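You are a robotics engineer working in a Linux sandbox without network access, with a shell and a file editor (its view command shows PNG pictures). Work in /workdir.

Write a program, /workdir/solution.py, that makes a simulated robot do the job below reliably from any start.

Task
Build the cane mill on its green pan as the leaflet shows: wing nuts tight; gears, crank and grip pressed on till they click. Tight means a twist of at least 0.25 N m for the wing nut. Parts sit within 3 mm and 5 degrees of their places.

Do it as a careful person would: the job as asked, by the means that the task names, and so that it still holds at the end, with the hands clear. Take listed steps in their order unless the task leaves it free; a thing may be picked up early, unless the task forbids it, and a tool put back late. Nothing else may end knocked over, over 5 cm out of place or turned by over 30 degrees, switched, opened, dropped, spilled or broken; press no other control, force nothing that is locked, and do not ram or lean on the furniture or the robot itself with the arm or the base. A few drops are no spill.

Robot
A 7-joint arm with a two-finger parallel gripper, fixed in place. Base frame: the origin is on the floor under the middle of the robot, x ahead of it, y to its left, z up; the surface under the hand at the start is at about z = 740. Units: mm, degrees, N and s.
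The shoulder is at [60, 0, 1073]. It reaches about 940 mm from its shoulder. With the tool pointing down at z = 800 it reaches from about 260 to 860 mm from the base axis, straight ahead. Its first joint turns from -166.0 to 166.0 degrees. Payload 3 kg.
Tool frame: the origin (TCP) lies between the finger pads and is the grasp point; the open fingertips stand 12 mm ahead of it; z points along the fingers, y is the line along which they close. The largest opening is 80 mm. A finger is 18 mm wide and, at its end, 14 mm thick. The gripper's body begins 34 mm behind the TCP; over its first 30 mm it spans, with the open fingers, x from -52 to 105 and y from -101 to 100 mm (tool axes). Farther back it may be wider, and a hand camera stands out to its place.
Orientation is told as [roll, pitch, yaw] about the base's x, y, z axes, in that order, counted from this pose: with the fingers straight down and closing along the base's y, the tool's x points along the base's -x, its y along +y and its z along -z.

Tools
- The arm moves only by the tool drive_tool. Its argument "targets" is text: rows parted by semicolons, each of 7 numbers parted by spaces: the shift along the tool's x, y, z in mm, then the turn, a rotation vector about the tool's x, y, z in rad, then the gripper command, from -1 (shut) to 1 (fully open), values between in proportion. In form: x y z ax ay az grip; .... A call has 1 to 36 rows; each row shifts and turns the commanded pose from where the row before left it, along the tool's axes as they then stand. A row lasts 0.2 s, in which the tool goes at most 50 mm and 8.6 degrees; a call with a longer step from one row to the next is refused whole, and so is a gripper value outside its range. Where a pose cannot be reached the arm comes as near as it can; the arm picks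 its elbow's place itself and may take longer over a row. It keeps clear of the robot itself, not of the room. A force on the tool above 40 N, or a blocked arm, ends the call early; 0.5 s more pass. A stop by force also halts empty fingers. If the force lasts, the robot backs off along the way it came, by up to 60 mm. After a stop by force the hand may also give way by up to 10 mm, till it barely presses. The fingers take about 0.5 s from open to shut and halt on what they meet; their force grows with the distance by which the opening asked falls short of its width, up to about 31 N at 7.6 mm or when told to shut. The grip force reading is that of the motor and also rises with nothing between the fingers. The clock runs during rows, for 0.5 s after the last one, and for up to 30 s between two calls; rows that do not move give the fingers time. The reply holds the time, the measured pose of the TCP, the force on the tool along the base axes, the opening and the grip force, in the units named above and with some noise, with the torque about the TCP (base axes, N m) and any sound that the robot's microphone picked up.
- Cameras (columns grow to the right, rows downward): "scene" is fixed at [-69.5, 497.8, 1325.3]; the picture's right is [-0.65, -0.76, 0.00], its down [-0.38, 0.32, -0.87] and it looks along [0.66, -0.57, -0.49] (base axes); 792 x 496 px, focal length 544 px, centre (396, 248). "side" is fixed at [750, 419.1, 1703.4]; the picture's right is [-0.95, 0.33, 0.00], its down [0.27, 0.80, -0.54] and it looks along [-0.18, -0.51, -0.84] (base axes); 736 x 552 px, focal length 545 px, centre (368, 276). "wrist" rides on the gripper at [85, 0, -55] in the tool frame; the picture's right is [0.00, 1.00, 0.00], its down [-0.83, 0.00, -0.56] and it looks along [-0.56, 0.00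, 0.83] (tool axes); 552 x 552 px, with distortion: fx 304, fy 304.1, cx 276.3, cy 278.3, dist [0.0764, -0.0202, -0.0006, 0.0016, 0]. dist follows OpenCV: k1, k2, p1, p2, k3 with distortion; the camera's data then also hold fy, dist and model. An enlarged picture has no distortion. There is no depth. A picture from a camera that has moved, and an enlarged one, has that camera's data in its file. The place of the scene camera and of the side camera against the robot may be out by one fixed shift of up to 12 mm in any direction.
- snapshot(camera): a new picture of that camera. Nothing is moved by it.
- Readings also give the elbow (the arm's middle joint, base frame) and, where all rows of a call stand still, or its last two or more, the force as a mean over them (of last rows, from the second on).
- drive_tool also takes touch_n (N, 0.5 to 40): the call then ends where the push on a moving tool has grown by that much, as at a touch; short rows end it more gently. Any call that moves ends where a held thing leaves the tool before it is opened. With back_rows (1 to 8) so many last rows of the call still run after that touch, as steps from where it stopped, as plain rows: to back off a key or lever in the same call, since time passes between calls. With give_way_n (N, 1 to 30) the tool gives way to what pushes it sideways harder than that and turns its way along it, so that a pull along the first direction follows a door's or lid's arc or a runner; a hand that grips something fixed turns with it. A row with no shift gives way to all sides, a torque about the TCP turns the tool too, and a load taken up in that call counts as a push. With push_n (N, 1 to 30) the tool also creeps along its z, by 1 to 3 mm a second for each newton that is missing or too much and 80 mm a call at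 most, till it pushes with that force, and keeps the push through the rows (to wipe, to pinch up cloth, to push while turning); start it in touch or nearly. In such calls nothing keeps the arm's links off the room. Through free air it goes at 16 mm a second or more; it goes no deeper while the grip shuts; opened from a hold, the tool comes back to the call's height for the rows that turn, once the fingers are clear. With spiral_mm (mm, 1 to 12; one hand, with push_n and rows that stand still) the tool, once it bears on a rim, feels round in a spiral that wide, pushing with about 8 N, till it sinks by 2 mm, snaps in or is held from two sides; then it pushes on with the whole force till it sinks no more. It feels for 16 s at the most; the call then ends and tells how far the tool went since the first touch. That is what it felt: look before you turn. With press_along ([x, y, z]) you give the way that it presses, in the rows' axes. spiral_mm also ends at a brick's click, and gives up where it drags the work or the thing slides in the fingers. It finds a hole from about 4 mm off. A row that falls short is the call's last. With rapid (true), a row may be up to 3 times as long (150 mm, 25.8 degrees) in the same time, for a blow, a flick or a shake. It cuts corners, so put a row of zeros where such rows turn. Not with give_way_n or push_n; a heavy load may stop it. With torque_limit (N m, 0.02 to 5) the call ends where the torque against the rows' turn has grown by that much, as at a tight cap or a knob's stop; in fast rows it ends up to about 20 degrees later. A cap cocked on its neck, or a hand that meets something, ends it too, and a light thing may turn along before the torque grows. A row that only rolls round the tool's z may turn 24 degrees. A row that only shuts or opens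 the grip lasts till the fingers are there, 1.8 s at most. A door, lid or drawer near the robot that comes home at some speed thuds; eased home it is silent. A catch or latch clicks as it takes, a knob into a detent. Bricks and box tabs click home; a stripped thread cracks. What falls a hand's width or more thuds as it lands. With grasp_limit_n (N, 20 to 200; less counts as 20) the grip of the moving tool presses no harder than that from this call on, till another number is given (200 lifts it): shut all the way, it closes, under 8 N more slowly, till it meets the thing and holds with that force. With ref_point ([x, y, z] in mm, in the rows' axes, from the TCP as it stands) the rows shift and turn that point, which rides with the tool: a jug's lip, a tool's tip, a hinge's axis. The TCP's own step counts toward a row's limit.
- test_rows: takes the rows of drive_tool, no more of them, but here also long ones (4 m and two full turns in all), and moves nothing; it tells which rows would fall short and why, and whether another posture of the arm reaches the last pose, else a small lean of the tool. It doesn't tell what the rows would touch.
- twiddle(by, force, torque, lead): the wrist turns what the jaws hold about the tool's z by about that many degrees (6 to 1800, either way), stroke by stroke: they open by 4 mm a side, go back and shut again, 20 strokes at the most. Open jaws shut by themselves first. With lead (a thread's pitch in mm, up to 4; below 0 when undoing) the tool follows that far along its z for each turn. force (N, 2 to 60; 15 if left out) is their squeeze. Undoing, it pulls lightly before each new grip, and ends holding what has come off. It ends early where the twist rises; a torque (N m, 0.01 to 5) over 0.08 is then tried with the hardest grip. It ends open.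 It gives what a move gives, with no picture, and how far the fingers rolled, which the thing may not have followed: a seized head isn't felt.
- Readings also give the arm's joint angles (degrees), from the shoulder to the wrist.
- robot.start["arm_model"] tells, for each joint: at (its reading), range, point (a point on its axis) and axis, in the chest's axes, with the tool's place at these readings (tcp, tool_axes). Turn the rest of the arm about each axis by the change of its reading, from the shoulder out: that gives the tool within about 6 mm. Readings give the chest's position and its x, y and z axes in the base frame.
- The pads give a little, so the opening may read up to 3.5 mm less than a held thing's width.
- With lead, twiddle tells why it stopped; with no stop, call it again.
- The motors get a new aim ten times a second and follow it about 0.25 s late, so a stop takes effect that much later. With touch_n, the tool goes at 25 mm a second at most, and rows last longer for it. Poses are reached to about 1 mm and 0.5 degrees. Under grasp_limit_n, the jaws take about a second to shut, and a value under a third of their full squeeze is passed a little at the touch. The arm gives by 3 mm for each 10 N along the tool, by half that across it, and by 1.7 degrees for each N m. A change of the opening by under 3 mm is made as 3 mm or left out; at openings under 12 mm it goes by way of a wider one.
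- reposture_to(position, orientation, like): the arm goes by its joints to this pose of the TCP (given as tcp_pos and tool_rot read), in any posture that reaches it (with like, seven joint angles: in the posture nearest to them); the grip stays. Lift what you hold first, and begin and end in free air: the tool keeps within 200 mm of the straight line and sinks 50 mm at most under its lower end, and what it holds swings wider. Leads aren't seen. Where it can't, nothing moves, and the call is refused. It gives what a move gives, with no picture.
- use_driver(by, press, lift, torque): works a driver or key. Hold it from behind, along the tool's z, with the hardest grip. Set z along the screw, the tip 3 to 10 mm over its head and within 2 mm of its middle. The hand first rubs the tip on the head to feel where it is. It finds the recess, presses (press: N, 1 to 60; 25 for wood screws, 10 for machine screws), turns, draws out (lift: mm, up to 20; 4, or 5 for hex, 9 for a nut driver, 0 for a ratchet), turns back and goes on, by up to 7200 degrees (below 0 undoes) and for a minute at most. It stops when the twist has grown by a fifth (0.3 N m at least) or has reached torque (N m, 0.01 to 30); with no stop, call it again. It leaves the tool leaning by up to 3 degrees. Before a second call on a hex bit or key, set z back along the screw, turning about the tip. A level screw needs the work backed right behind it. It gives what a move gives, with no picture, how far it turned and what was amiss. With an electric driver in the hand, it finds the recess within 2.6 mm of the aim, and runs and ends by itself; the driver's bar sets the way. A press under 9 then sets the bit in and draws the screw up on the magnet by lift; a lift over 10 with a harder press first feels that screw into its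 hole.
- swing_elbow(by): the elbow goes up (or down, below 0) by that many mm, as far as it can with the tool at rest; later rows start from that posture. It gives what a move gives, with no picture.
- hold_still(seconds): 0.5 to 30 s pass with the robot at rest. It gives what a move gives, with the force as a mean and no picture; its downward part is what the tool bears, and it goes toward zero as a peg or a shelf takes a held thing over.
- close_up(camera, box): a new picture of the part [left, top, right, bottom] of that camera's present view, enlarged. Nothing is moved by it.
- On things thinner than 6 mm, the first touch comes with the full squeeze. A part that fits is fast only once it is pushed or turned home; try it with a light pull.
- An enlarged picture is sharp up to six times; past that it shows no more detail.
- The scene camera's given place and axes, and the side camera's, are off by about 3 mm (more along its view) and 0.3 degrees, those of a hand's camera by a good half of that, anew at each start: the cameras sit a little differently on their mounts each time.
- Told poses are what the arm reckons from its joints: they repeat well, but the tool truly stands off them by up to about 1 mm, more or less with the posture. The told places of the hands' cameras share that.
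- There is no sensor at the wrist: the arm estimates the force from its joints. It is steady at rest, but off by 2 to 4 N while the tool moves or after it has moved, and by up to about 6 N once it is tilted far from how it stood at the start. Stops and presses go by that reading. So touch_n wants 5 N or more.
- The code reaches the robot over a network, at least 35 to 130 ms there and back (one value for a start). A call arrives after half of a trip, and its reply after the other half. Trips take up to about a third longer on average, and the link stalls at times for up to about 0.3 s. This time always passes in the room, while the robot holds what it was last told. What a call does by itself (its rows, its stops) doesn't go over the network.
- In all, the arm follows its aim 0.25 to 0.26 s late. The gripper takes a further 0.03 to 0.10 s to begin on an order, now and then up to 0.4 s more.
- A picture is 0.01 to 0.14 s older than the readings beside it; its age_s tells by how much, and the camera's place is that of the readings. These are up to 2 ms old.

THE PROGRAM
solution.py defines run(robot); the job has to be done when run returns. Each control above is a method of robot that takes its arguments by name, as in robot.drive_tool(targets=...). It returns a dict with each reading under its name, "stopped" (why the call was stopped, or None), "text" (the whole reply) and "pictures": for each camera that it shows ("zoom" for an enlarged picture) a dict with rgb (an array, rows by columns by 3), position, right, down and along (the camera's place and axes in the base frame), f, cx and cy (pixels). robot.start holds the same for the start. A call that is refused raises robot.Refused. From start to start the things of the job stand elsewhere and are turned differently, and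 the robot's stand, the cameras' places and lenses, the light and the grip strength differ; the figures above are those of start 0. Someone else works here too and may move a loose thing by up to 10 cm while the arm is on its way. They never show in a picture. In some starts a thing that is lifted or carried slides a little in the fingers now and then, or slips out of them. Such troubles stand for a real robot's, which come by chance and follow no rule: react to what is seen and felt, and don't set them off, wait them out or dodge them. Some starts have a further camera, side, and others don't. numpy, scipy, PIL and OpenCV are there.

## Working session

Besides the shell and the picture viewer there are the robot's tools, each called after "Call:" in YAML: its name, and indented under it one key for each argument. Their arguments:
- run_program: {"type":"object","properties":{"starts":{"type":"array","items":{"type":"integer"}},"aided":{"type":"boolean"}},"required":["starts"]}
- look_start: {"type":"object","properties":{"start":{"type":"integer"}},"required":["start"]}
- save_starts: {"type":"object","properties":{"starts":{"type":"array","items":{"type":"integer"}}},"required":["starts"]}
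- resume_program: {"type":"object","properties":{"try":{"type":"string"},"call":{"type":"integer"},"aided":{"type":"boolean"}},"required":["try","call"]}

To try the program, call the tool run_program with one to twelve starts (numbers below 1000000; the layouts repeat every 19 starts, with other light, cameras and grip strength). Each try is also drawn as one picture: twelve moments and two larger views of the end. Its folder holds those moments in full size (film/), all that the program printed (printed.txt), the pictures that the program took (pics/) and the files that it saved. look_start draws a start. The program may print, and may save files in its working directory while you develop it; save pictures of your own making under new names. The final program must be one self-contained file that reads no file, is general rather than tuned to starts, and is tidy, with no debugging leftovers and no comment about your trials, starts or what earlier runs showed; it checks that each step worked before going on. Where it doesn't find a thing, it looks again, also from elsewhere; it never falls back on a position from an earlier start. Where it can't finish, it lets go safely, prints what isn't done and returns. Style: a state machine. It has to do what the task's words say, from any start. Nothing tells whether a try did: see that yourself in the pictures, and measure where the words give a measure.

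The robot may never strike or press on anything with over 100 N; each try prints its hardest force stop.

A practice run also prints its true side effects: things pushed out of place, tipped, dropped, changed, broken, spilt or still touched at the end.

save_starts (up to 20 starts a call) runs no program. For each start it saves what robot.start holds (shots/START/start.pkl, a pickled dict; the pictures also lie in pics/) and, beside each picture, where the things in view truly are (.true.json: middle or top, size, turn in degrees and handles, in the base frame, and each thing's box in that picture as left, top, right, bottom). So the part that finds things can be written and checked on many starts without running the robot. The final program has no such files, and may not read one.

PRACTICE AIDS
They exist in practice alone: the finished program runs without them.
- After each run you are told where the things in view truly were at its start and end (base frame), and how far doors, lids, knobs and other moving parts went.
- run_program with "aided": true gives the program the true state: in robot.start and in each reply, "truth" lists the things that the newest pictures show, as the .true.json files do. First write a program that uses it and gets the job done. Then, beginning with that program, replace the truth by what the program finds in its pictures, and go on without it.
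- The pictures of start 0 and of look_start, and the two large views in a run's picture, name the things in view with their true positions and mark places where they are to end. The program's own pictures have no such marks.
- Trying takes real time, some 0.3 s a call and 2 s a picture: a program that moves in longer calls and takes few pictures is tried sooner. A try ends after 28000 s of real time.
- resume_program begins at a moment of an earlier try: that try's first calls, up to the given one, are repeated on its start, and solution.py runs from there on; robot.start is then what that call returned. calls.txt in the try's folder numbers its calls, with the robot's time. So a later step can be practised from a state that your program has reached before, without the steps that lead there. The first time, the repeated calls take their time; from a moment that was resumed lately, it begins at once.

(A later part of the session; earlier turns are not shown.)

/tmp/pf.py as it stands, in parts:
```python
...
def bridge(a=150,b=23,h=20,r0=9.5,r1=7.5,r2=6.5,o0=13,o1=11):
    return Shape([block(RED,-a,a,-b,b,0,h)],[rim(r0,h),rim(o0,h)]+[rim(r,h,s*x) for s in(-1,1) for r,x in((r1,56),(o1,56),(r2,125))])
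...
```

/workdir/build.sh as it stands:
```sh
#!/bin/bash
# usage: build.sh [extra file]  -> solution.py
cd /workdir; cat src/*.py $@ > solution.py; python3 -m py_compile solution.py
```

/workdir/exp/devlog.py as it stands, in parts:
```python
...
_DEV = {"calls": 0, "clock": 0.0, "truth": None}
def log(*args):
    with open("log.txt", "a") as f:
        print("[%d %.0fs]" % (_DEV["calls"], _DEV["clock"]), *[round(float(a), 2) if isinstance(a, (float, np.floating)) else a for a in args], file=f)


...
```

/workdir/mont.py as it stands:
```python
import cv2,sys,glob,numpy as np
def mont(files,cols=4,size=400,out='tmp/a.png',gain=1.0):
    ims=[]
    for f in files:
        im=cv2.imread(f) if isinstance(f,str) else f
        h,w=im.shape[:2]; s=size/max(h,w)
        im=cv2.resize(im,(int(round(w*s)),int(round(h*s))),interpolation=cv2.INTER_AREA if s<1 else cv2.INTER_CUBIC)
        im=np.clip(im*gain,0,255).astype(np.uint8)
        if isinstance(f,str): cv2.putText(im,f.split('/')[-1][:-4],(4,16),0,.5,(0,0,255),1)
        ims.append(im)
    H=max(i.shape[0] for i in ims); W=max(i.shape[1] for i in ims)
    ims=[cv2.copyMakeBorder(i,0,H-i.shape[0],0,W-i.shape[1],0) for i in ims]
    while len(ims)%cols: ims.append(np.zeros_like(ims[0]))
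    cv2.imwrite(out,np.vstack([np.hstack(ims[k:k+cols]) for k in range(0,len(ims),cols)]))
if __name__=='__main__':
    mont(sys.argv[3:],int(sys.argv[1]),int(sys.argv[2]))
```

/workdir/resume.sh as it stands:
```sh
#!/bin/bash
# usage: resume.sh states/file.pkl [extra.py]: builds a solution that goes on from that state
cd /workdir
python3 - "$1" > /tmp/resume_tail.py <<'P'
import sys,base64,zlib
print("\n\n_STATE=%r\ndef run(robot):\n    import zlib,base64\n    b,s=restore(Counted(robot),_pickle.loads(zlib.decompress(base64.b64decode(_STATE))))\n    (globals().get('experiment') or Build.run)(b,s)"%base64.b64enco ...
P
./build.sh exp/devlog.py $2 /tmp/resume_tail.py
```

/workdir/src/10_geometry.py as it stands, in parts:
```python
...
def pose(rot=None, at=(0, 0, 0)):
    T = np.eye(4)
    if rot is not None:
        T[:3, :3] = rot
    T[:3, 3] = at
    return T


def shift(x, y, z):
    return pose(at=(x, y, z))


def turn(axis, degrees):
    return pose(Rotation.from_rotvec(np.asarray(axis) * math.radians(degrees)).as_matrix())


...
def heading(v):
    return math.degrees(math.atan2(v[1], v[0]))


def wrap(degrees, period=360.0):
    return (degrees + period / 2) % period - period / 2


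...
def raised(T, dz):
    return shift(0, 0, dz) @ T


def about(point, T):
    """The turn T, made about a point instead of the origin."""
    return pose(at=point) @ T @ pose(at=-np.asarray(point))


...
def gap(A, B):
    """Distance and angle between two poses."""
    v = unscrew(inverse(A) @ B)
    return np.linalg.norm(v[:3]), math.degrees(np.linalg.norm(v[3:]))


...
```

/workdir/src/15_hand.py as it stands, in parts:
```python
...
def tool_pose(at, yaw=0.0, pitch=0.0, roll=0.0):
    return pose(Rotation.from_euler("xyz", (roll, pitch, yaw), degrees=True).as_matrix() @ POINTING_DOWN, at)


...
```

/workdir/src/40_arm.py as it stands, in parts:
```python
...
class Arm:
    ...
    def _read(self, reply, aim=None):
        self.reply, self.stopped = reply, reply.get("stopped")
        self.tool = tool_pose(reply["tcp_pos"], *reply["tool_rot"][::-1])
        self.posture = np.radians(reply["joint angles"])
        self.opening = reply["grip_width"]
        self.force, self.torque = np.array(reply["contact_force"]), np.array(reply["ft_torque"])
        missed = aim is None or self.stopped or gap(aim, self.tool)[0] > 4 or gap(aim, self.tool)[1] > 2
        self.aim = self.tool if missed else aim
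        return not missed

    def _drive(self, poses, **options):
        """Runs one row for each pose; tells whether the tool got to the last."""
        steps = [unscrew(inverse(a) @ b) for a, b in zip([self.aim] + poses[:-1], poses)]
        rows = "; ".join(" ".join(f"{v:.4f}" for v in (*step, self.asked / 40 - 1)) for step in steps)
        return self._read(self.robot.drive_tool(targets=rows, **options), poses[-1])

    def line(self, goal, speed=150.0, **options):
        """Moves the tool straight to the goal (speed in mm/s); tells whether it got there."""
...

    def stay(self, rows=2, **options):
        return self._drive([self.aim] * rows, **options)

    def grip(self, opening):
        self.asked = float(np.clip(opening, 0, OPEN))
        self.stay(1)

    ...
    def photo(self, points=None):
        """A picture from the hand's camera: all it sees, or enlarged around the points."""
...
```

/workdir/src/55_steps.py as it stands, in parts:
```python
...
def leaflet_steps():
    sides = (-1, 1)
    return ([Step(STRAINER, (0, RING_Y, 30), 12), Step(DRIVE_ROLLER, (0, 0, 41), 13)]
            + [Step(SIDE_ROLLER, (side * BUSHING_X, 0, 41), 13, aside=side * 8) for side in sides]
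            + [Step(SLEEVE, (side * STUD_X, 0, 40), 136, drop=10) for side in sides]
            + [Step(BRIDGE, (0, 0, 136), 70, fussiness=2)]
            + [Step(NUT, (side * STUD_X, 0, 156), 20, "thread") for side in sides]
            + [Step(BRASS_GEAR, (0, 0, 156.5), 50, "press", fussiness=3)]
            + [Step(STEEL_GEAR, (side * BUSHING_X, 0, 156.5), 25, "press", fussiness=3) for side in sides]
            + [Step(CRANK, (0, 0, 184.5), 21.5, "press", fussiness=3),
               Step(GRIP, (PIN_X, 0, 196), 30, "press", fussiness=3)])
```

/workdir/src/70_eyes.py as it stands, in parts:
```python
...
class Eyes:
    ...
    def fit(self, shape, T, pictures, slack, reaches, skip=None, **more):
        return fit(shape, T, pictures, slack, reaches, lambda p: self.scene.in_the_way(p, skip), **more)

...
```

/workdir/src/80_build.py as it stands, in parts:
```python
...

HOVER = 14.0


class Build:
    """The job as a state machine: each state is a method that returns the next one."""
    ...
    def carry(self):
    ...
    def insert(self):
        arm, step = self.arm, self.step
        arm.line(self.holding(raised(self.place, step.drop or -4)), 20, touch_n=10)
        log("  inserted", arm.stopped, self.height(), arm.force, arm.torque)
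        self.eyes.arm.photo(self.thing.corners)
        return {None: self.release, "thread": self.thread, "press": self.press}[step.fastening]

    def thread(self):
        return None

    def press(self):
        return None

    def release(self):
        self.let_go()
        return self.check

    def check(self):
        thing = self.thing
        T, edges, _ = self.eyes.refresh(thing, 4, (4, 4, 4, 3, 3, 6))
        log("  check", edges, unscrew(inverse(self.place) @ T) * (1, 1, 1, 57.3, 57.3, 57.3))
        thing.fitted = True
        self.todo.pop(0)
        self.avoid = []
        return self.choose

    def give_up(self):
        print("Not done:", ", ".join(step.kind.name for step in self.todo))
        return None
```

```bash
cd /workdir && cat > lg.sh <<'E'
#!/bin/bash
grep -v "recognise\|STATE [acgir][pahrnel][pralsie][rrscge]" $1/log.txt | sed 's/  */ /g; s/\[ /[/g; s/ \]/]/g; s/\. / /g; s/\.\]/]/g; s/-0 /0 /g' | cut -c1-${2:-170}
E
chmod +x lg.sh; ./lg.sh runs/013_start0
```

```text
[0 0s] STATE find_mill strainer
[3 2s] STATE survey strainer
[5 4s] leaflet 0.38 0.4 [882.7 -42.8 740.1] -83.02
[50 37s] doubt 2 [603.8 251.2 755]
[54 41s] doubt 1 [598.6 -431 755]
[59 45s] missing []
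[71 62s] calibrated [-1 -1.5 2 0.7 0.8 0] [630.9 -100.9 739.9]
[71 62s] STATE choose strainer
[71 62s] move 0.32 True grasp at [0.3 0.2 28] w 42 tilts [7.4 7.5]
[74 66s] refresh 0.8 [-1.2 -1.7 -0.1]
[76 70s] at grasp True None [0.4 0 -0.2] [0.1 -0.4 1.8]
[77 71s] width 41.3 42 30.7 [0 -0.3 1.7]
[79 72s] lifted 41.3 0.83 [-0.8 -0.5 0.3 0.1 -0.1 0.4] [-0.4 -1.3 -1.7]
[82 77s] carried True 41.3 [-1.7 1.1 0.5]
[83 77s] held 0.85 [-0.3 -0.6 0 0 -0.3 0.1]
[83 77s] mill 0.82 [0.2 0 0 -0]
[85 79s] hover [-2.2 -0.1 1.8] [0.1 0.1 -0.2]
[86 81s] inserted stopped in row 6: the force on the tool changed by as much as was asked; the commanded pose now lies on the row's line, as far along as the tool got -0.
[90 83s] check 0.93 [-0.8 -0.4 0.2 -0.1 0.2 0.4]
[90 83s] STATE choose drive roller
[90 83s] move 0.0 True grasp at [0 0 143] w 16 tilts [0.1 0]
[94 88s] refresh 0.73 [-2.8 -1.2 0.1]
[96 91s] at grasp True None [0.1 0.3 0.1] [-0.3 -1.1 2.5]
[97 92s] width 15.8 16 30.8 [-0.2 -1.1 2.7]
[99 93s] lifted 15.8 0.73 [0.3 0.1 -1 -0.1 0.3 0.1] [0.3 -2 -4.1]
[101 96s] carried True 15.8 [0.1 0.2 -1.6]
[102 96s] held 0.75 [-0.5 -1.2 -0.3 0.1 0.3 0.1]
[102 96s] mill 0.87 [0.5 0.1 0 -0.1]
[104 98s] hover [-0.4 -1.8 -1.9] [0.2 0.3 -0.3]
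[105 100s] inserted stopped in row 6: the force on the tool changed by as much as was asked; the commanded pose now lies on the row's line, as far along as the tool got 2
[109 102s] check 0.76 [-1 -0.6 2.4 -0.2 0.2 -0.2]
[109 102s] STATE choose side roller
[109 102s] move 0.0 True grasp at [0 0 129] w 12 tilts [0 0]
[112 108s] refresh 0.78 [-3.4 -0.1 0.1]
[114 112s] at grasp True None [0.3 0 -0.5] [0.6 -0.9 1.1]
[115 112s] width 11.8 12 31.0 [1.1 -0.7 0.9]
[117 114s] lifted 11.8 0.73 [0.3 1 -1.1 0.2 0.3 -0.3] [-0.9 -1.1 -5.1]
[119 116s] carried True 11.8 [0.7 0.5 -2.4]
[120 116s] held 0.74 [-0.1 -0.3 0 -0.1 0.1 0.2]
[120 116s] mill 0.72 [-0.4 0.3 0 -0]
[122 119s] hover [-1.1 -1.5 -1.5] [0.2 0 0.2]
[123 121s] inserted stopped in row 6: the force on the tool changed by as much as was asked; the commanded pose now lies on the row's line, as far along as the tool got 2
[127 123s] check 0.8 [0.4 -1.5 1.6 -0.6 -0.3 1]
[127 123s] STATE choose side roller
[127 123s] move 0.07 True grasp at [-0.4 0 129] w 12 tilts [7.6 7.5]
[130 128s] refresh 0.77 [-4.2 -1.5 0.1]
[132 131s] at grasp True None [0 0.3 0.1] [0.2 -1.2 2.2]
[133 132s] width 11.8 12 31.2 [0.2 -0.9 2.5]
[135 133s] lifted 11.8 0.71 [-0.1 -0.5 -0.9 0 0.4 0.4] [0.4 -0.2 -3.9]
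[138 141s] carried True 11.8 [-0.1 -1.4 -1.8]
[139 141s] held 0.78 [-0.6 1.2 -0.1 0.1 0 0]
[139 141s] mill 0.89 [-0.5 0.1 -0.1 -0.1]
[141 143s] hover [0.4 -1.9 -3.2] [-0.6 0.5 -0.1]
[142 145s] inserted stopped in row 6: the force on the tool changed by as much as was asked; the commanded pose now lies on the row's line, as far along as the tool got 2
[146 147s] check 0.76 [-0.9 -0.2 2.6 -0.1 0.3 0.3]
[146 147s] STATE choose sleeve
[146 147s] move 1.25 True grasp at [0 0 95] w 22 tilts [0.1 0]
[151 156s] refresh 0.46 [-2.4 -4.3 0.1]
[153 160s] at grasp True None [0 0.2 -0.4] [-0.8 -0.7 2.7]
[154 161s] width 20.2 22 30.9 [-0.7 -0.9 2.8]
[156 162s] lifted 20.2 0.73 [1.8 -0.3 -0.9 -0.1 -1 -0.1] [-0.5 0 -0.7]
[158 166s] carried True 20.2 [-0.2 0.9 -0.3]
[159 166s] held 0.7 [-0.5 -0.4 0.1 0 0.1 -0.1]
[159 166s] mill 0.77 [-0.5 -0.2 -0.3 0.1]
[161 168s] hover [-0.1 -0.8 1.9] [-0.1 0 0]
[162 175s] inserted None 9.1 [-0.3 -0.3 2] [0 -0.1 0.2]
[166 177s] check 0.91 [0 -0.7 -0.2 -0.1 0 0]
[166 177s] STATE choose sleeve
[166 177s] move 1.25 True grasp at [0 0 95] w 22 tilts [0.1 0]
[171 183s] refresh 0.95 [-2 -2.2 -0.1]
[173 187s] at grasp True None [-0.3 -0.2 0.1] [0.1 -0.2 1.4]
[174 188s] width 20.2 22 30.8 [0.1 0 1.5]
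[176 189s] lifted 20.2 0.93 [-0.5 -0.7 0 -0.3 -0.1 -0.1] [0.5 -0.3 -2.1]
[179 195s] carried True 19.9 [-1.1 -1.1 1.6]
[180 195s] held 0.91 [-0.9 -0.6 1.9 0.1 -0.3 -0]
[180 195s] mill 0.71 [0 -0.5 0 -0]
[182 197s] hover [-0.4 -0.4 1.2] [0 0.4 -0.4]
[183 204s] inserted None 9.14 [1.7 -3.2 2.2] [0.2 -0.1 0.2]
[187 206s] check 0.9 [-0.2 -0.3 0.1 0 0 -0.1]
[187 206s] STATE choose bridge
[187 206s] move 3.89 True grasp at [-20.8 0 17.9] w 46 tilts [15 15]
[192 218s] refresh 0.86 [-0.8 -1.6 -0.1]
[194 221s] at grasp True None [-0.3 0 -0] [-0.9 0.6 1.8]
[195 222s] width 45.8 46 31.3 [-1.1 0.5 0.7]
[197 224s] lifted 45.8 0.84 [0.4 0.2 0.4 0 -0.2 -0] [-1 0 -3.7]
[200 231s] carried True 45.8 [-0.8 -0.3 -1.1]
[201 231s] held 0.83 [-1.3 -1.2 0.2 0 0.1 0.1]
[201 231s] mill 0.29 [0.3 -0.6 0 0]
[203 233s] hover [-2.2 -0.2 -0.8] [0.2 0 0.1]
[204 238s] inserted None -0.43 [-2 -0.5 5.4] [0.1 0.2 0.1]
[208 241s] check 0.83 [0.5 0.4 0 0.2 -0.1 -0.1]
[208 241s] STATE choose wing nut
[208 241s] move 1.01 True grasp at [0 0 13.5] w 20 tilts [0 0]
[213 247s] refresh 0.76 [-1.1 -1.9 -0.1]
[215 250s] at grasp True None [0.2 -0.6 0.4] [-0.3 -1.1 2.4]
[216 251s] width 19.0 20 31.4 [0.1 -1 2.1]
[218 252s] lifted 19.0 0.78 [-1.8 -1.7 0.6 0 0.1 0.7] [-0.8 0.1 -1.4]
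[220 259s] carried True 19.0 [-1.9 -0.3 0.6]
[221 259s] held 0.87 [1.5 1.1 0 -0.1 -0.1 0.8]
[221 259s] mill 0.82 [0.1 0.5 0 -0]
[223 261s] hover [-0.8 -1.1 0.4] [-0.1 -0.1 -0.1]
[224 263s] inserted stopped in row 8: the force on the tool changed by as much as was asked; the commanded pose now lies on the row's line, as far along as the tool got 8
[225 263s] STATE thread wing nut
```

View /workdir/runs/013_start0/film.png

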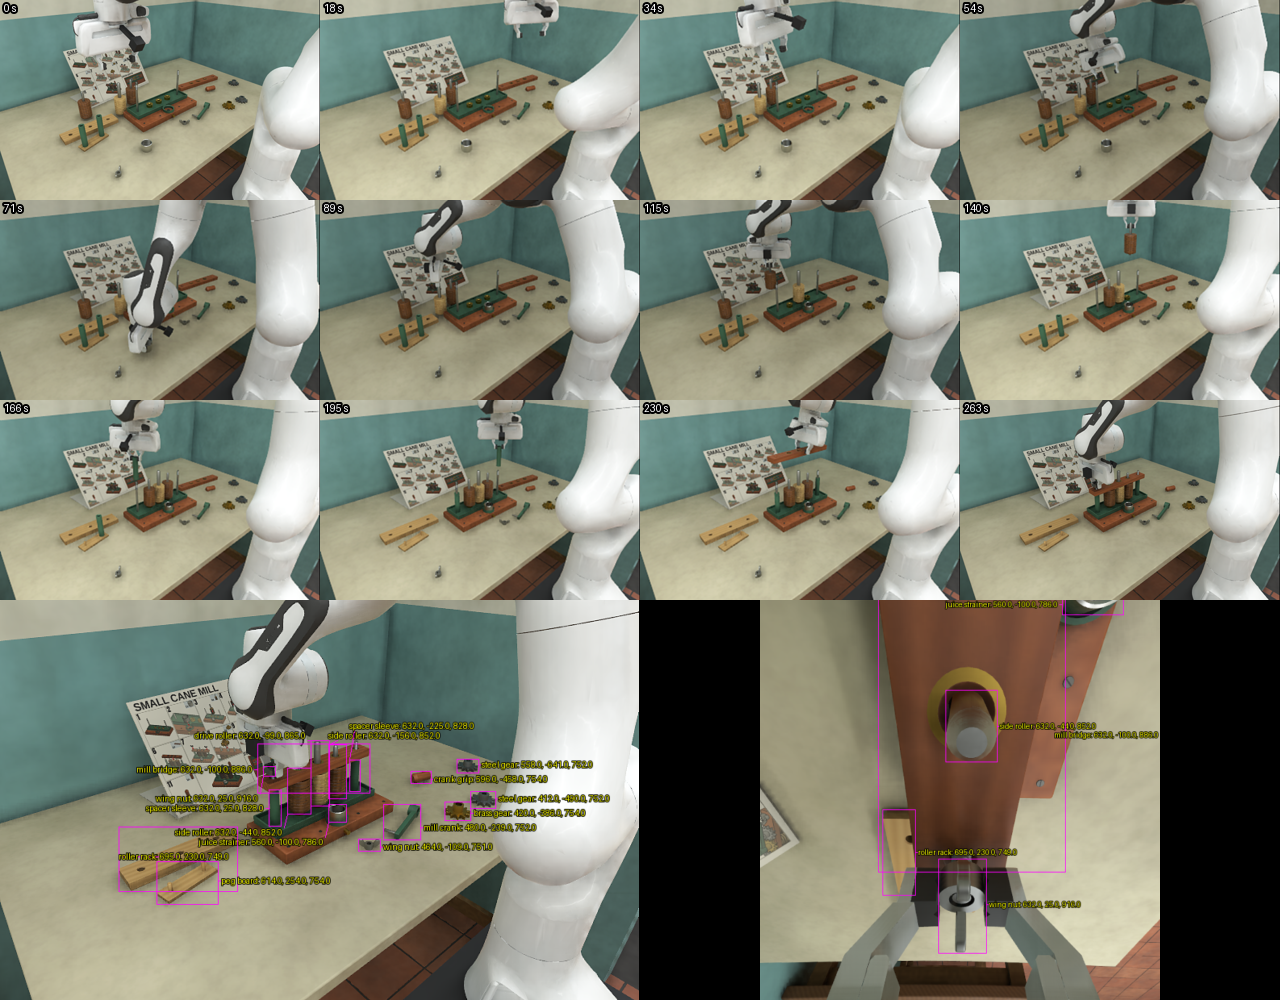

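```bash
cd /workdir && python3 - <<'E'
s=open('src/40_arm.py').read()
s=s.replace('''    def stay(self''','''    def roll(self, degrees, pace=20.0, sink=0.0, **options):
        """Turns the tool about its own axis (pace in degrees a row); tells whether it got all the way."""
        count = math.ceil(abs(degrees) / pace)
        return self._drive([self.aim @ turn(Z, t * degrees) @ shift(0, 0, t * sink)
                            for t in np.arange(1, count + 1) / count], **options)

    def stay(self''')
open('src/40_arm.py','w').write(s)
s=open('src/55_steps.py').read()
s=s.replace("0, 41), 13","0, 42.3), 12")
open('src/55_steps.py','w').write(s)
E
cat > exp/x1.py <<'E'


def experiment(b, s):
    arm = b.arm
    def rep(tag):
        log(tag, str(arm.stopped)[:70], "z", arm.tool[2, 3], "j7", np.degrees(arm.posture[6]), "F", arm.force, "T", arm.torque * 100, "w", arm.opening, [l for l in arm.reply["text"].split("\n") if "sound" in l or "heard" in l])
    rep("start")
    for k in range(7):
        ok = arm.roll(180, 12, torque_limit=0.45, push_n=6)
        rep("turned")
        arm.stay(3); rep("stay")
        if not ok: break
        arm.grip(62)
        arm.photo(b.thing.corners)
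        arm.roll(-180, 23)
        arm.grip(0); rep("shut")
    arm.grip(40)
    arm.line(raised(arm.aim, 40))
    arm.photo(b.thing.corners)
E
./resume.sh runs/013_start0/states/0225_thread.pkl exp/x1.py; grep -A14 "== 224 " runs/013_start0/replies.txt
```

```text
== 224 drive_tool {'touch_n': 10} 8 
 clock: 262.8
tcp_pos: [631.8, 24.0, 917.5]
tool_rot: [-0.1, 0.0, 91.4]
contact_force: [-0.8, -0.4, 3.0]
ft_torque: [0.14, 0.04, 0.1]
grip_width: 19.0
grip_force: 30.5
joint angles: [3.0, 15.8, -0.6, 122.2, 0.2, 41.8, -89.1]
elbow: [224.8, 8.0, 1353.9]
joints allow a turn about the tool's z of: [240.0, -160.0]
chest position: [0.0, 0.0, 1072.8]
chest axes: [[1.0, 0.0, 0.0], [0.0, 1.0, 0.0], [0.0, 0.0, 1.0]]
stopped in row 8: the force on the tool changed by as much as was asked; the commanded pose now lies on the row's line, as far along as the tool got
== 225 close_up {'camera': 'wrist', 'box': [222, 415, 359, 552]} 1 
```

Call:
resume_program:
  try: "runs/013_start0"
  call: 225
  aided: true

```text
start 0: the program ran to its end; ended at 311 s after 29 calls; force stops 2, the hardest at 48 N; side effects: none; picture: runs/014_start0/film.png
truly, at the start (base frame, mm): side roller middle [791.0, 204.0, 810.0], turned -142.0 degrees; side roller middle [760.0, -29.0, 810.0], turned -33.0 degrees; drive roller middle [717.0, 63.0, 822.0], turned 119.0 degrees; spacer sleeve middle [606.0, 293.0, 796.0], turned -78.0 degrees; spacer sleeve middle [622.0, 215.0, 796.0], turned -78.0 degrees; mill bridge middle [701.0, -474.0, 750.0], turned -97.0 degrees; juice strainer middle [443.0, 120.0, 756.0], turned -113.0 degrees; wing nut middle [404.0, 269.0, 751.0], turned -48.0 degrees; wing nut middle [464.0, -109.0, 751.0], turned -134.0 degrees; brass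 gear middle [420.0, -386.0, 754.0], turned -168.0 degrees; steel gear middle [412.0, -490.0, 752.0], turned 95.0 degrees; steel gear middle [558.0, -641.0, 752.0], turned -70.0 degrees; mill crank middle [480.0, -239.0, 752.0], turned 108.0 degrees; crank grip middle [596.0, -458.0, 754.0], turned -101.0 degrees; peg board middle [614.0, 254.0, 754.0], turned -78.0 degrees
truly, at the end (base frame, mm): side roller middle [632.0, -156.0, 852.0], turned -22.0 degrees; side roller middle [632.0, -44.0, 852.0], turned -48.0 degrees; drive roller middle [632.0, -100.0, 865.0], turned 58.0 degrees; spacer sleeve middle [632.0, 25.0, 828.0], turned -170.0 degrees; spacer sleeve middle [633.0, -225.0, 828.0], turned -151.0 degrees; mill bridge middle [632.0, -100.0, 886.0], turned 90.0 degrees; juice strainer middle [560.0, -100.0, 786.0], turned -152.0 degrees; wing nut middle [632.0, 25.0, 913.0], turned 91.0 degrees; wing nut middle [464.0, -109.0, 751.0], turned -134.0 degrees; brass gear middle [420.0, -386.0, 754.0], turned -168.0 degrees; steel gear middle [412.0, -490.0, 752.0], turned 95.0 degrees; steel gear middle [558.0, -641.0, 752.0], turned -70.0 degrees; mill crank middle [480.0, -239.0, 752.0], turned 108.0 degrees; crank grip middle [596.0, -458.0, 754.0], turned -101.0 degrees; roller rack middle [695.0, 230.0, 749.0], turned -90.0 degrees; peg board middle [614.0, 254.0, 754.0], turned -78.0 degrees
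```

```bash
cd /workdir && ./lg.sh runs/014_start0 220; grep -v "^joint\|^elbow\|^chest\|^grip_force" runs/014_start0/replies.txt | tail -62 | head -48 | cut -c1-250; python3 mont.py 5 360 $(ls runs/014_start0/pics/*zoom.png | tail -5)
```

```text
[225 0s] start stopped in row 8: the force on the tool changed by as much as was aske z 917.5 j7 -89.1 F [-0.8 -0.4 3] T [14 4 10] w 19.0 []
[226 266s] turned None z 916.6 j7 84.5 F [1.8 2 5.1] T [27 3 7] w 19.0 []
[227 268s] stay None z 916.6 j7 84.5 F [1.7 2 5.2] T [26 4 8] w 19.0 []
[231 273s] shut None z 914.6 j7 -88.4 F [2.2 -0.1 0.1] T [12 -6 9] w 19.2 []
[232 276s] turned None z 913.8 j7 85.1 F [1.1 1.6 4.6] T [26 2 6] w 19.2 []
[233 278s] stay None z 913.8 j7 85.1 F [1.2 1.5 4.5] T [26 2 7] w 19.2 []
[237 283s] shut None z 911.1 j7 -87.5 F [1 -1.3 0.1] T [30 -10 11] w 19.2 []
[238 286s] turned None z 910.4 j7 85.6 F [1.8 2.6 5.3] T [10 2 22] w 19.2 []
[239 287s] stay None z 910.4 j7 85.6 F [1.3 2.6 5.8] T [11 0 24] w 19.2 []
[243 293s] shut None z 908.3 j7 -87.0 F [0.7 1.1 1.7] T [14 -5 17] w 19.2 []
[244 296s] turned None z 907.8 j7 85.3 F [3.5 2.2 2.6] T [23 6 35] w 19.2 []
[245 297s] stay None z 907.8 j7 85.3 F [3.6 2.3 2.4] T [23 6 35] w 19.2 []
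[249 306s] shut None z 902.5 j7 32.9 F [-24.2 24 2.9] T [50 21 -17] w 31.0 []
[250 307s] turned stopped in row 2: the force on the tool passed its limit at 44 N (the z 902.4 j7 42.9 F [-22.9 19.5 1.7] T [56 39 14] w 4.6 []
[251 308s] stay stopped in row 2: the held thing left the tool; the commanded pose is z 902.5 j7 42.6 F [-4.3 1 0.3] T [30 11 20] w 0.0 []
contact_force: [-0.1, -0.7, -1.0]
mean force: [-0.08, -0.67, -0.81]
ft_torque: [0.2, 0.02, 0.1]
grip_width: 61.7
== 247 close_up {'camera': 'wrist', 'box': [189, 402, 339, 552]} 1 
 3.74 times; it has an f, cx and cy of its own
== 248 drive_tool {} 8 
 clock: 300.5
tcp_pos: [619.2, 27.9, 903.4]
tool_rot: [-1.1, 1.2, -32.6]
contact_force: [-3.7, -0.4, 0.7]
ft_torque: [0.29, 0.06, -0.06]
grip_width: 62.9
stops so far: 1, the hardest at 48 N
stopped in row 4: the force on the tool passed its limit at 48 N (the readings are from after the stop); the commanded pose is now the measured one
== 249 drive_tool {} 1 
 clock: 306.0
tcp_pos: [610.9, 40.0, 902.5]
tool_rot: [-0.9, 2.3, -31.9]
contact_force: [-24.2, 24.0, 2.9]
mean force: [-22.82, 22.22, 2.77]
ft_torque: [0.5, 0.21, -0.17]
grip_width: 31.0
stops so far: 1, the hardest at 48 N
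== 250 drive_tool {'torque_limit': 0.45, 'push_n': 6} 15 
 clock: 307.0
tcp_pos: [604.4, 52.9, 902.4]
tool_rot: [-1.4, 2.6, -41.0]
contact_force: [-22.9, 19.5, 1.7]
ft_torque: [0.56, 0.39, 0.14]
grip_width: 4.6
stops so far: 2, the hardest at 48 N
stopped in row 2: the force on the tool passed its limit at 44 N (the readings are from after the stop); the commanded pose is now the measured one
== 251 drive_tool {} 3 
 clock: 308.1
tcp_pos: [603.3, 55.2, 902.5]
tool_rot: [-1.4, 2.9, -40.7]
contact_force: [-4.3, 1.0, 0.3]
mean force: [-25.28, 19.29, 5.18]
ft_torque: [0.3, 0.11, 0.2]
grip_width: 0.0
stops so far: 2, the hardest at 48 N
stopped in row 2: the held thing left the tool; the commanded pose is now the measured one
== 252 drive_tool {} 1 
 clock: 309.5
tcp_pos: [603.3, 55.2, 902.6]
tool_rot: [-1.4, 2.9, -40.6]
contact_force: [0.0, -1.2, 0.2]
```

View /workdir/tmp/a.png

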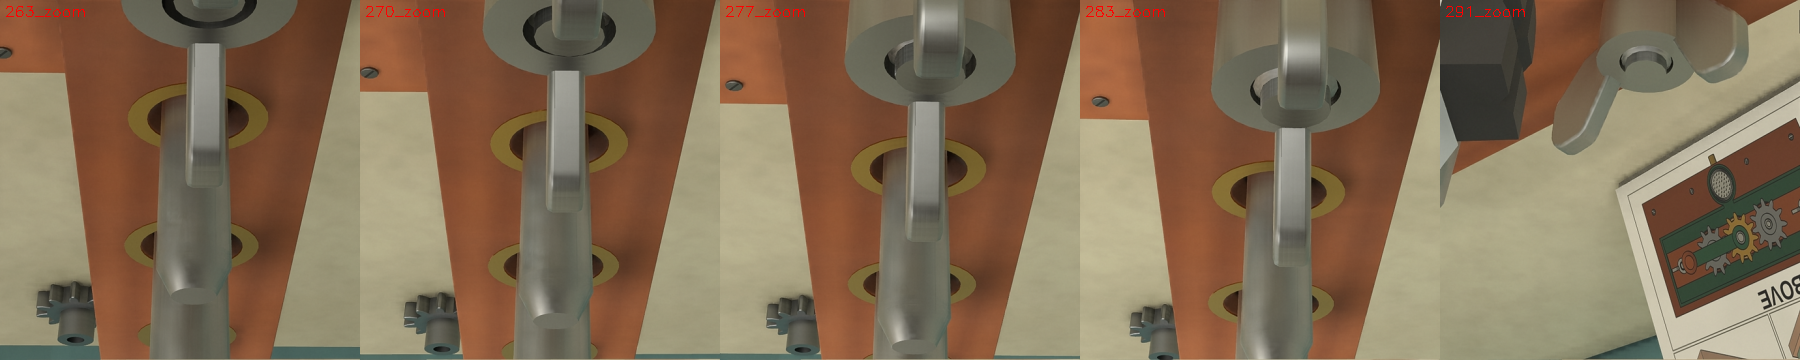

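```bash
cd /workdir && grep -A3 "== 22[6-9] \|== 23[0-2] " runs/014_start0/replies.txt | grep "==\|tcp\|rot" | paste - - - | cut -c1-200 ; python3 - <<'E'
s=open('src/40_arm.py').read()
s=s.replace('''        missed = aim is None or self.stopped or gap(aim, self.tool)[0] > 4 or gap(aim, self.tool)[1] > 2
        self.aim = self.tool if missed else aim
        return not missed
''','''        distance, degrees = (np.inf, np.inf) if aim is None or self.stopped else gap(aim, self.tool)
        self.aim = aim if distance < 1.3 and degrees < 0.8 else self.tool
        return distance < 4 and degrees < 2
''')
open('src/40_arm.py','w').write(s)
E
cat > exp/x1.py <<'E'


def experiment(b, s):
    arm = b.arm
    def rep(tag):
        log(tag, str(arm.stopped)[:100], arm.tool[:3, 3], "yaw", arm.reply["tool_rot"][2], "F", arm.force, "T", arm.torque * 100, "w", arm.opening, [l for l in arm.reply["text"].split("\n") if "sound" in l or "heard" in l])
    rep("start")
    home = arm.tool
    for k in range(14):
        ok = arm.roll(180, 20 if k < 9 else 6, 0.75, torque_limit=0.45)
        rep("turned")
        if arm.stopped: break
        arm.grip(60)
        arm.roll(-180, 23)
        arm.line(raised(home, 2 - 0.75 * (k + 1)))
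        arm.grip(0)
        if k % 4 == 0: rep("shut")
    arm.stay(3); rep("stay")
    arm.roll(30, 2, torque_limit=0.3); rep("more")
    arm.stay(3); rep("stay")
    arm.grip(40); rep("open")
    arm.line(raised(arm.aim, 40))
    arm.photo(b.thing.corners)
    log([t for t in _DEV["truth"] if "nut" in t["name"]])
E
./resume.sh runs/013_start0/states/0225_thread.pkl exp/x1.py
```

```text
== 226 drive_tool {'torque_limit': 0.45, 'push_n': 6} 15 	tcp_pos: [631.6, 25.3, 916.6]	tool_rot: [0.1, -0.2, -88.5]
== 227 drive_tool {} 3 	tcp_pos: [631.6, 25.3, 916.6]	tool_rot: [0.1, -0.2, -88.5]
== 228 drive_tool {} 1 	tcp_pos: [631.6, 25.2, 916.6]	tool_rot: [0.1, -0.2, -88.5]
== 229 close_up {'camera': 'wrist', 'box': [200, 417, 335, 552]} 1 	== 230 drive_tool {} 8 	tcp_pos: [630.7, 24.1, 914.7]
tool_rot: [0.1, 0.1, 91.6]	== 231 drive_tool {} 1 	tcp_pos: [631.6, 24.0, 914.6]
tool_rot: [0.0, 0.1, 91.7]	== 232 drive_tool {'torque_limit': 0.45, 'push_n': 6} 15 	tcp_pos: [631.8, 25.1, 913.8]
tool_rot: [0.3, -0.1, -88.6]		
```

Call:
resume_program:
  try: "runs/013_start0"
  call: 225
  aided: true

```text
start 0: the program ran to its end; ended at 382 s after 67 calls; force stops 0; side effects: none; picture: runs/015_start0/film.png
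truly, at the start (base frame, mm): side roller middle [791.0, 204.0, 810.0], turned -142.0 degrees; side roller middle [760.0, -29.0, 810.0], turned -33.0 degrees; drive roller middle [717.0, 63.0, 822.0], turned 119.0 degrees; spacer sleeve middle [606.0, 293.0, 796.0], turned -78.0 degrees; spacer sleeve middle [622.0, 215.0, 796.0], turned -78.0 degrees; mill bridge middle [701.0, -474.0, 750.0], turned -97.0 degrees; juice strainer middle [443.0, 120.0, 756.0], turned -113.0 degrees; wing nut middle [404.0, 269.0, 751.0], turned -48.0 degrees; wing nut middle [464.0, -109.0, 751.0], turned -134.0 degrees; brass gear middle [420.0, -386.0, 754.0], turned -168.0 degrees; steel gear middle [412.0, -490.0, 752.0], turned 95.0 degrees; steel gear middle [558.0, -641.0, 752.0], turned -70.0 degrees; mill crank middle [480.0, -239.0, 752.0], turned 108.0 degrees; crank grip middle [596.0, -458.0, 754.0], turned -101.0 degrees; peg board middle [614.0, 254.0, 754.0], turned -78.0 degrees
truly, at the end (base frame, mm): side roller middle [632.0, -156.0, 852.0], turned -22.0 degrees; side roller middle [632.0, -44.0, 852.0], turned -48.0 degrees; drive roller middle [632.0, -99.0, 865.0], turned 58.0 degrees; spacer sleeve middle [632.0, 25.0, 828.0], turned -169.0 degrees; spacer sleeve middle [632.0, -225.0, 828.0], turned -151.0 degrees; mill bridge middle [632.0, -100.0, 886.0], turned 90.0 degrees; juice strainer middle [560.0, -100.0, 786.0], turned -152.0 degrees; wing nut middle [632.0, 25.0, 907.0], turned 63.0 degrees; wing nut middle [464.0, -109.0, 751.0], turned -134.0 degrees; brass gear middle [420.0, -386.0, 754.0], turned -168.0 degrees; steel gear middle [412.0, -490.0, 752.0], turned 95.0 degrees; steel gear middle [558.0, -641.0, 752.0], turned -70.0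 degrees; mill crank middle [480.0, -239.0, 752.0], turned 108.0 degrees; crank grip middle [596.0, -458.0, 754.0], turned -101.0 degrees; roller rack middle [695.0, 230.0, 749.0], turned -90.0 degrees; peg board middle [614.0, 254.0, 754.0], turned -78.0 degrees
```

```bash
cd /workdir && ./lg.sh runs/015_start0 420
```

```text
[225 0s] start stopped in row 8: the force on the tool changed by as much as was asked; the commanded pose now lies [631.8 24 917.5] yaw 91.4 F [-0.8 -0.4 3] T [14 4 10] w 19.0 []
[226 266s] turned None [631.9 25 916.7] yaw -88.9 F [4 2.6 1.5] T [15 2 7] w 19.0 []
[230 271s] shut None [631.7 23.9 918.3] yaw 91.4 F [2.6 -1.8 -0.5] T [34 -3 -3] w 19.0 []
[231 274s] turned None [631.8 25.4 917.6] yaw -88.9 F [3.6 2.5 -1] T [15 13 10] w 19.0 []
[236 282s] turned None [631.8 25.2 916.7] yaw -88.9 F [-2.4 2.7 0.4] T [15 -18 12] w 19.0 []
[241 290s] turned None [631.9 25.6 916.4] yaw -88.9 F [-1.7 2.1 1.7] T [15 22 15] w 19.0 []
[246 298s] turned None [631.8 25.3 915.5] yaw -89.5 F [-0.4 2.2 0] T [16 -3 -5] w 19.0 []
[250 303s] shut None [631.8 24.1 915.7] yaw 90.9 F [-1.3 -0.1 0.1] T [-1 -4 0] w 19.0 []
[251 305s] turned None [631.8 25.3 915] yaw -89.3 F [-1.4 1.4 -1] T [23 -11 -7] w 19.0 []
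[256 313s] turned None [631.9 25.2 913.9] yaw -89.3 F [-1.1 3.3 0.7] T [10 2 6] w 19.0 []
[261 321s] turned None [631.9 25.2 913] yaw -89.3 F [-1 1.7 -0.2] T [32 -2 12] w 19.0 []
[266 329s] turned None [631.6 25.6 912.6] yaw -88.3 F [0 3.4 -0.9] T [38 -8 15] w 18.7 []
[270 334s] shut None [632 24.8 912.2] yaw 90.9 F [-0.9 -0.2 0.7] T [22 6 -2] w 19.0 []
[271 342s] turned None [631.9 24.6 911.7] yaw -89.2 F [-0.1 0 -0.7] T [10 8 16] w 19.0 []
[276 354s] turned None [631.8 24.4 911.9] yaw -89.2 F [-1.2 -0.4 1] T [0 4 -8] w 18.7 []
[281 366s] turned None [631.7 24.5 911.4] yaw -88.9 F [-0.1 -1.3 -1.4] T [33 0 7] w 18.7 []
[286 375s] turned stopped in row 9: the torque grew by the amount asked; the commanded pose is now the measured one [631.7 24.7 910.7] yaw 41.8 F [0 0.6 1.1] T [6 -2 21] w 18.0 []
[287 376s] stay None [631.7 24.7 910.7] yaw 42.0 F [0.5 0.6 1.1] T [19 2 31] w 18.0 []
[288 379s] more stopped in row 9: the torque grew by the amount asked; the commanded pose is now the measured one [631.6 24.7 910.7] yaw 26.2 F [-1.1 -1.9 -0.1] T [21 -5 15] w 18.7 []
[289 380s] stay None [631.6 24.7 910.7] yaw 26.5 F [-1.2 -2.8 0] T [61 6 31] w 18.7 []
[290 381s] open None [631.6 24.6 910.7] yaw 26.5 F [-1.2 -2.5 -0.2] T [39 -1 17] w 39.6 []
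[292 382s] [{'name': 'wing nut', 'centre': [632.0, 25.0, 907.0], 'size': [48.0, 20.0, 23.0], 'yaw': 63.0, 'tilt': 0, 'foot_top_z': [896.0, 918.0]}, {'name': 'wing nut', 'centre': [464.0, -109.0, 751.0], 'size': [48.0, 20.0, 23.0], 'yaw': -134.0, 'tilt': 0, 'foot_top_z': [740.0, 763.0]}]
```

```bash
cd /workdir && cat > exp/x1.py <<'E'


def experiment(b, s):
    arm = b.arm
    arm._read(arm.robot.start); arm.asked = 0; _DEV["calls"] = 286
    def rep(tag):
        arm.photo(b.thing.corners)
        log(tag, str(arm.stopped)[:50], "yaw", arm.reply["tool_rot"][2], "F", arm.force, "T", arm.torque * 100, "w", arm.opening, [l for l in arm.reply["text"].split("\n") if "sound" in l or "heard" in l], [(t["yaw"], t["foot_top_z"][0]) for t in _DEV["truth"] if "nut" in t["name"]][:1])
    rep("start")
    for k in range(16):
        arm.roll(4, 2)
        arm.stay(3)
        rep("turned")
    arm.grip(60); rep("open")
E
./resume.sh runs/013_start0/states/0225_thread.pkl exp/x1.py
```

```text
(no output)
```

Call:
resume_program:
  try: "runs/015_start0"
  call: 286
  aided: true

```text
start 0: the program ran to its end; ended at 411 s after 51 calls; force stops 0; side effects: none; picture: runs/016_start0/film.png
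truly, at the start (base frame, mm): side roller middle [791.0, 204.0, 810.0], turned -142.0 degrees; side roller middle [760.0, -29.0, 810.0], turned -33.0 degrees; drive roller middle [717.0, 63.0, 822.0], turned 119.0 degrees; spacer sleeve middle [606.0, 293.0, 796.0], turned -78.0 degrees; spacer sleeve middle [622.0, 215.0, 796.0], turned -78.0 degrees; mill bridge middle [701.0, -474.0, 750.0], turned -97.0 degrees; juice strainer middle [443.0, 120.0, 756.0], turned -113.0 degrees; wing nut middle [404.0, 269.0, 751.0], turned -48.0 degrees; wing nut middle [464.0, -109.0, 751.0], turned -134.0 degrees; brass gear middle [420.0, -386.0, 754.0], turned -168.0 degrees; steel gear middle [412.0, -490.0, 752.0], turned 95.0 degrees; steel gear middle [558.0, -641.0, 752.0], turned -70.0 degrees; mill crank middle [480.0, -239.0, 752.0], turned 108.0 degrees; crank grip middle [596.0, -458.0, 754.0], turned -101.0 degrees; peg board middle [614.0, 254.0, 754.0], turned -78.0 degrees
truly, at the end (base frame, mm): side roller middle [632.0, -156.0, 852.0], turned -22.0 degrees; side roller middle [632.0, -44.0, 852.0], turned -48.0 degrees; drive roller middle [632.0, -99.0, 865.0], turned 58.0 degrees; spacer sleeve middle [632.0, 25.0, 828.0], turned -169.0 degrees; spacer sleeve middle [631.0, -225.0, 828.0], turned -151.0 degrees; mill bridge middle [632.0, -100.0, 886.0], turned 90.0 degrees; juice strainer middle [560.0, -100.0, 786.0], turned -152.0 degrees; wing nut middle [632.0, 25.0, 907.0], turned 26.0 degrees; wing nut middle [464.0, -109.0, 751.0], turned -134.0 degrees; brass gear middle [420.0, -386.0, 754.0], turned -168.0 degrees; steel gear middle [412.0, -490.0, 752.0], turned 95.0 degrees; steel gear middle [558.0, -641.0, 752.0], turned -70.0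 degrees; mill crank middle [480.0, -239.0, 752.0], turned 108.0 degrees; crank grip middle [596.0, -458.0, 754.0], turned -101.0 degrees; roller rack middle [695.0, 230.0, 749.0], turned -90.0 degrees; peg board middle [614.0, 254.0, 754.0], turned -78.0 degrees
```

```bash
cd /workdir && ./lg.sh runs/016_start0 420
```

```text
[287 0s] start stopped in row 9: the torque grew by the amount as yaw 41.8 F [0 0.6 1.1] T [6 -2 21] w 18.0 [] [(68.0, 896.0)]
[290 377s] turned None yaw 38.3 F [-0.8 0.3 -0.4] T [11 -9 35] w 18.2 [] [(68.0, 896.0)]
[293 380s] turned None yaw 34.1 F [-0.4 -1.5 -0.1] T [22 -2 44] w 18.5 [] [(68.0, 896.0)]
[296 382s] turned None yaw 30.1 F [0.1 -1.4 0.5] T [30 22 45] w 18.7 [] [(67.0, 896.0)]
[299 384s] turned None yaw 26.3 F [-1 -0.7 -0.2] T [19 12 52] w 19.0 [] [(64.0, 896.0)]
[302 386s] turned None yaw 22.6 F [-1.2 -1.3 0.6] T [37 10 59] w 19.0 [] [(61.0, 896.0)]
[305 388s] turned None yaw 18.6 F [-0.5 -1.4 0.3] T [7 8 40] w 19.2 [] [(57.0, 896.0)]
[308 390s] turned None yaw 14.7 F [-2.9 -1.3 -1] T [21 -18 55] w 19.2 [] [(54.0, 896.0)]
[311 393s] turned None yaw 11.3 F [-1.3 -1.5 -0.9] T [-18 20 66] w 19.2 [] [(51.0, 896.0)]
[314 395s] turned None yaw 7.4 F [-1.4 -2.6 -1.3] T [69 -35 86] w 19.4 [] [(48.0, 896.0)]
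[317 397s] turned None yaw 3.7 F [-2.1 -3.1 -1] T [60 -37 96] w 19.7 [] [(44.0, 896.0)]
[320 399s] turned None yaw -0.2 F [0.2 -0.9 0] T [47 -30 116] w 19.7 [] [(41.0, 896.0)]
[323 401s] turned None yaw -4.0 F [-1.4 -2.3 -0.4] T [54 -33 114] w 20.2 [] [(38.0, 896.0)]
[326 404s] turned None yaw -8.0 F [-1.5 -1.1 0.5] T [-19 16 114] w 20.9 [] [(35.0, 896.0)]
[329 406s] turned None yaw -11.8 F [-0.3 -2.1 2] T [-7 41 132] w 21.6 [] [(32.0, 896.0)]
[332 408s] turned None yaw -15.6 F [-1.2 -2.7 0.2] T [49 -33 147] w 22.3 [] [(29.0, 896.0)]
[335 410s] turned None yaw -19.7 F [1.3 -2.6 0.4] T [36 -29 161] w 23.0 [] [(26.0, 896.0)]
[337 411s] open None yaw -22.3 F [-1.7 -2.2 -0.4] T [16 -3 3] w 60.0 [] [(26.0, 896.0)]
```

```bash
cd /workdir && python3 - <<'E'
s=open('src/80_build.py').read()
s=s.replace('''    def thread(self):
        return None

    def press(self):
        return None
''','''    def thread(self):
        """Turns the nut down stroke by stroke, looking at it after each, until it is tight on the bridge."""
        arm, nut = self.arm, self.thing
        nut.pose, self.scene.held = arm.tool @ self.scene.in_hand, None
        for _ in range(24):
            before, stroke = arm.tool, min(300, 108 - math.degrees(arm.posture[6]))
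            arm.roll(stroke, 12, PITCH * stroke / 360, torque_limit=TIGHT)
            tight = "torque" in (arm.stopped or "")
            turned = heading(arm.tool[:, 0]) - heading(before[:, 0])
            arm.grip(58)
            guess = about(nut.pose[:3, 3], turn(Z, turned)) @ raised(nut.pose, arm.tool[2, 3] - before[2, 3])
            picture = arm.photo(carry(guess, nut.shape.corners))
            nut.pose, edges = max((self.eyes.fit(nut.shape, guess @ turn(Z, slip), [picture], (2, 2, 3, 1, 1, 20), (3, 1.5, 1), nut)
                                   for slip in ((0, 15, 30, 45) if tight else (0,))), key=lambda f: f[1])
            height = nut.pose[2, 3] - self.place[2, 3]
            log("  stroke", stroke, tight, edges, nut.pose[:3, 3] - self.place[:3, 3], heading(nut.pose[:, 0]), arm.tool[:3, 3] - nut.pose[:3, 3])
            if tight and height < 1.5:
                self.place = nut.pose
                arm.line(raised(arm.aim, 45), 100)
                return self.check
            back = wrap(heading(arm.tool[:, 0]) - heading(nut.pose[:, 0]), 180)
            arm.roll(back - 180 * (math.degrees(arm.posture[6]) + back > -15), 23)
            arm.line(tool_pose(nut.pose[:3, 3] + 15 * Z, heading(-arm.tool[:, 0])), 50)
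            arm.grip(0)
        return self.give_up

    def press(self):
        arm = self.arm
        for force in (15, 22, 30):
            arm.stay(8, push_n=force, press_along=(-arm.aim[2, :3]).tolist())
            log("  pressed", force, str(arm.stopped)[:60], self.height(), arm.force, [l for l in arm.reply["text"].split("\\n") if "click" in l], list(arm.reply)[-6:])
        arm.line(raised(arm.aim, 0), 10)
        arm.line(raised(arm.aim, 6), 10)
        log("  eased", self.height(), arm.force)
        return self.release
''').replace("HOVER = 14.0\n","HOVER = 14.0\nPITCH = 1.5\nTIGHT = 0.7\n").replace('log("  inserted", arm.stopped,','log("  inserted", str(arm.stopped)[:18],')
open('src/80_build.py','w').write(s)
E
./resume.sh runs/013_start0/states/0225_thread.pkl
```

```text
(no output)
```

Call:
resume_program:
  try: "runs/013_start0"
  call: 225
  aided: true

```text
start 0: the program ran to its end; ended at 714 s after 311 calls; force stops 0; side effects: none; picture: runs/017_start0/film.png
truly, at the start (base frame, mm): side roller middle [791.0, 204.0, 810.0], turned -142.0 degrees; side roller middle [760.0, -29.0, 810.0], turned -33.0 degrees; drive roller middle [717.0, 63.0, 822.0], turned 119.0 degrees; spacer sleeve middle [606.0, 293.0, 796.0], turned -78.0 degrees; spacer sleeve middle [622.0, 215.0, 796.0], turned -78.0 degrees; mill bridge middle [701.0, -474.0, 750.0], turned -97.0 degrees; juice strainer middle [443.0, 120.0, 756.0], turned -113.0 degrees; wing nut middle [404.0, 269.0, 751.0], turned -48.0 degrees; wing nut middle [464.0, -109.0, 751.0], turned -134.0 degrees; brass gear middle [420.0, -386.0, 754.0], turned -168.0 degrees; steel gear middle [412.0, -490.0, 752.0], turned 95.0 degrees; steel gear middle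 [558.0, -641.0, 752.0], turned -70.0 degrees; mill crank middle [480.0, -239.0, 752.0], turned 108.0 degrees; crank grip middle [596.0, -458.0, 754.0], turned -101.0 degrees; peg board middle [614.0, 254.0, 754.0], turned -78.0 degrees
truly, at the end (base frame, mm): side roller middle [632.0, -156.0, 852.0], turned -22.0 degrees; side roller middle [632.0, -44.0, 852.0], turned -48.0 degrees; drive roller middle [632.0, -100.0, 865.0], turned 57.0 degrees; spacer sleeve middle [632.0, 25.0, 828.0], turned -169.0 degrees; spacer sleeve middle [632.0, -225.0, 828.0], turned -151.0 degrees; mill bridge middle [632.0, -100.0, 886.0], turned 90.0 degrees; juice strainer middle [560.0, -100.0, 786.0], turned -152.0 degrees; wing nut middle [632.0, 25.0, 907.0], turned 59.0 degrees; wing nut middle [632.0, -225.0, 907.0], turned -128.0 degrees; brass gear middle [633.0, -101.0, 911.0], turned 38.0 degrees; steel gear middle [632.0, -43.0, 910.0], turned 140.0 degrees; steel gear middle [912.0, -494.0, 752.0], turned 124.0 degrees; mill crank middle [633.0, -155.0, 947.0], turned -90.0 degrees; crank grip middle [633.0, -211.0, 966.0], turned -89.0 degrees; cane mill leaflet middle [972.0, -31.0, 873.0], turned -83.0 degrees
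```

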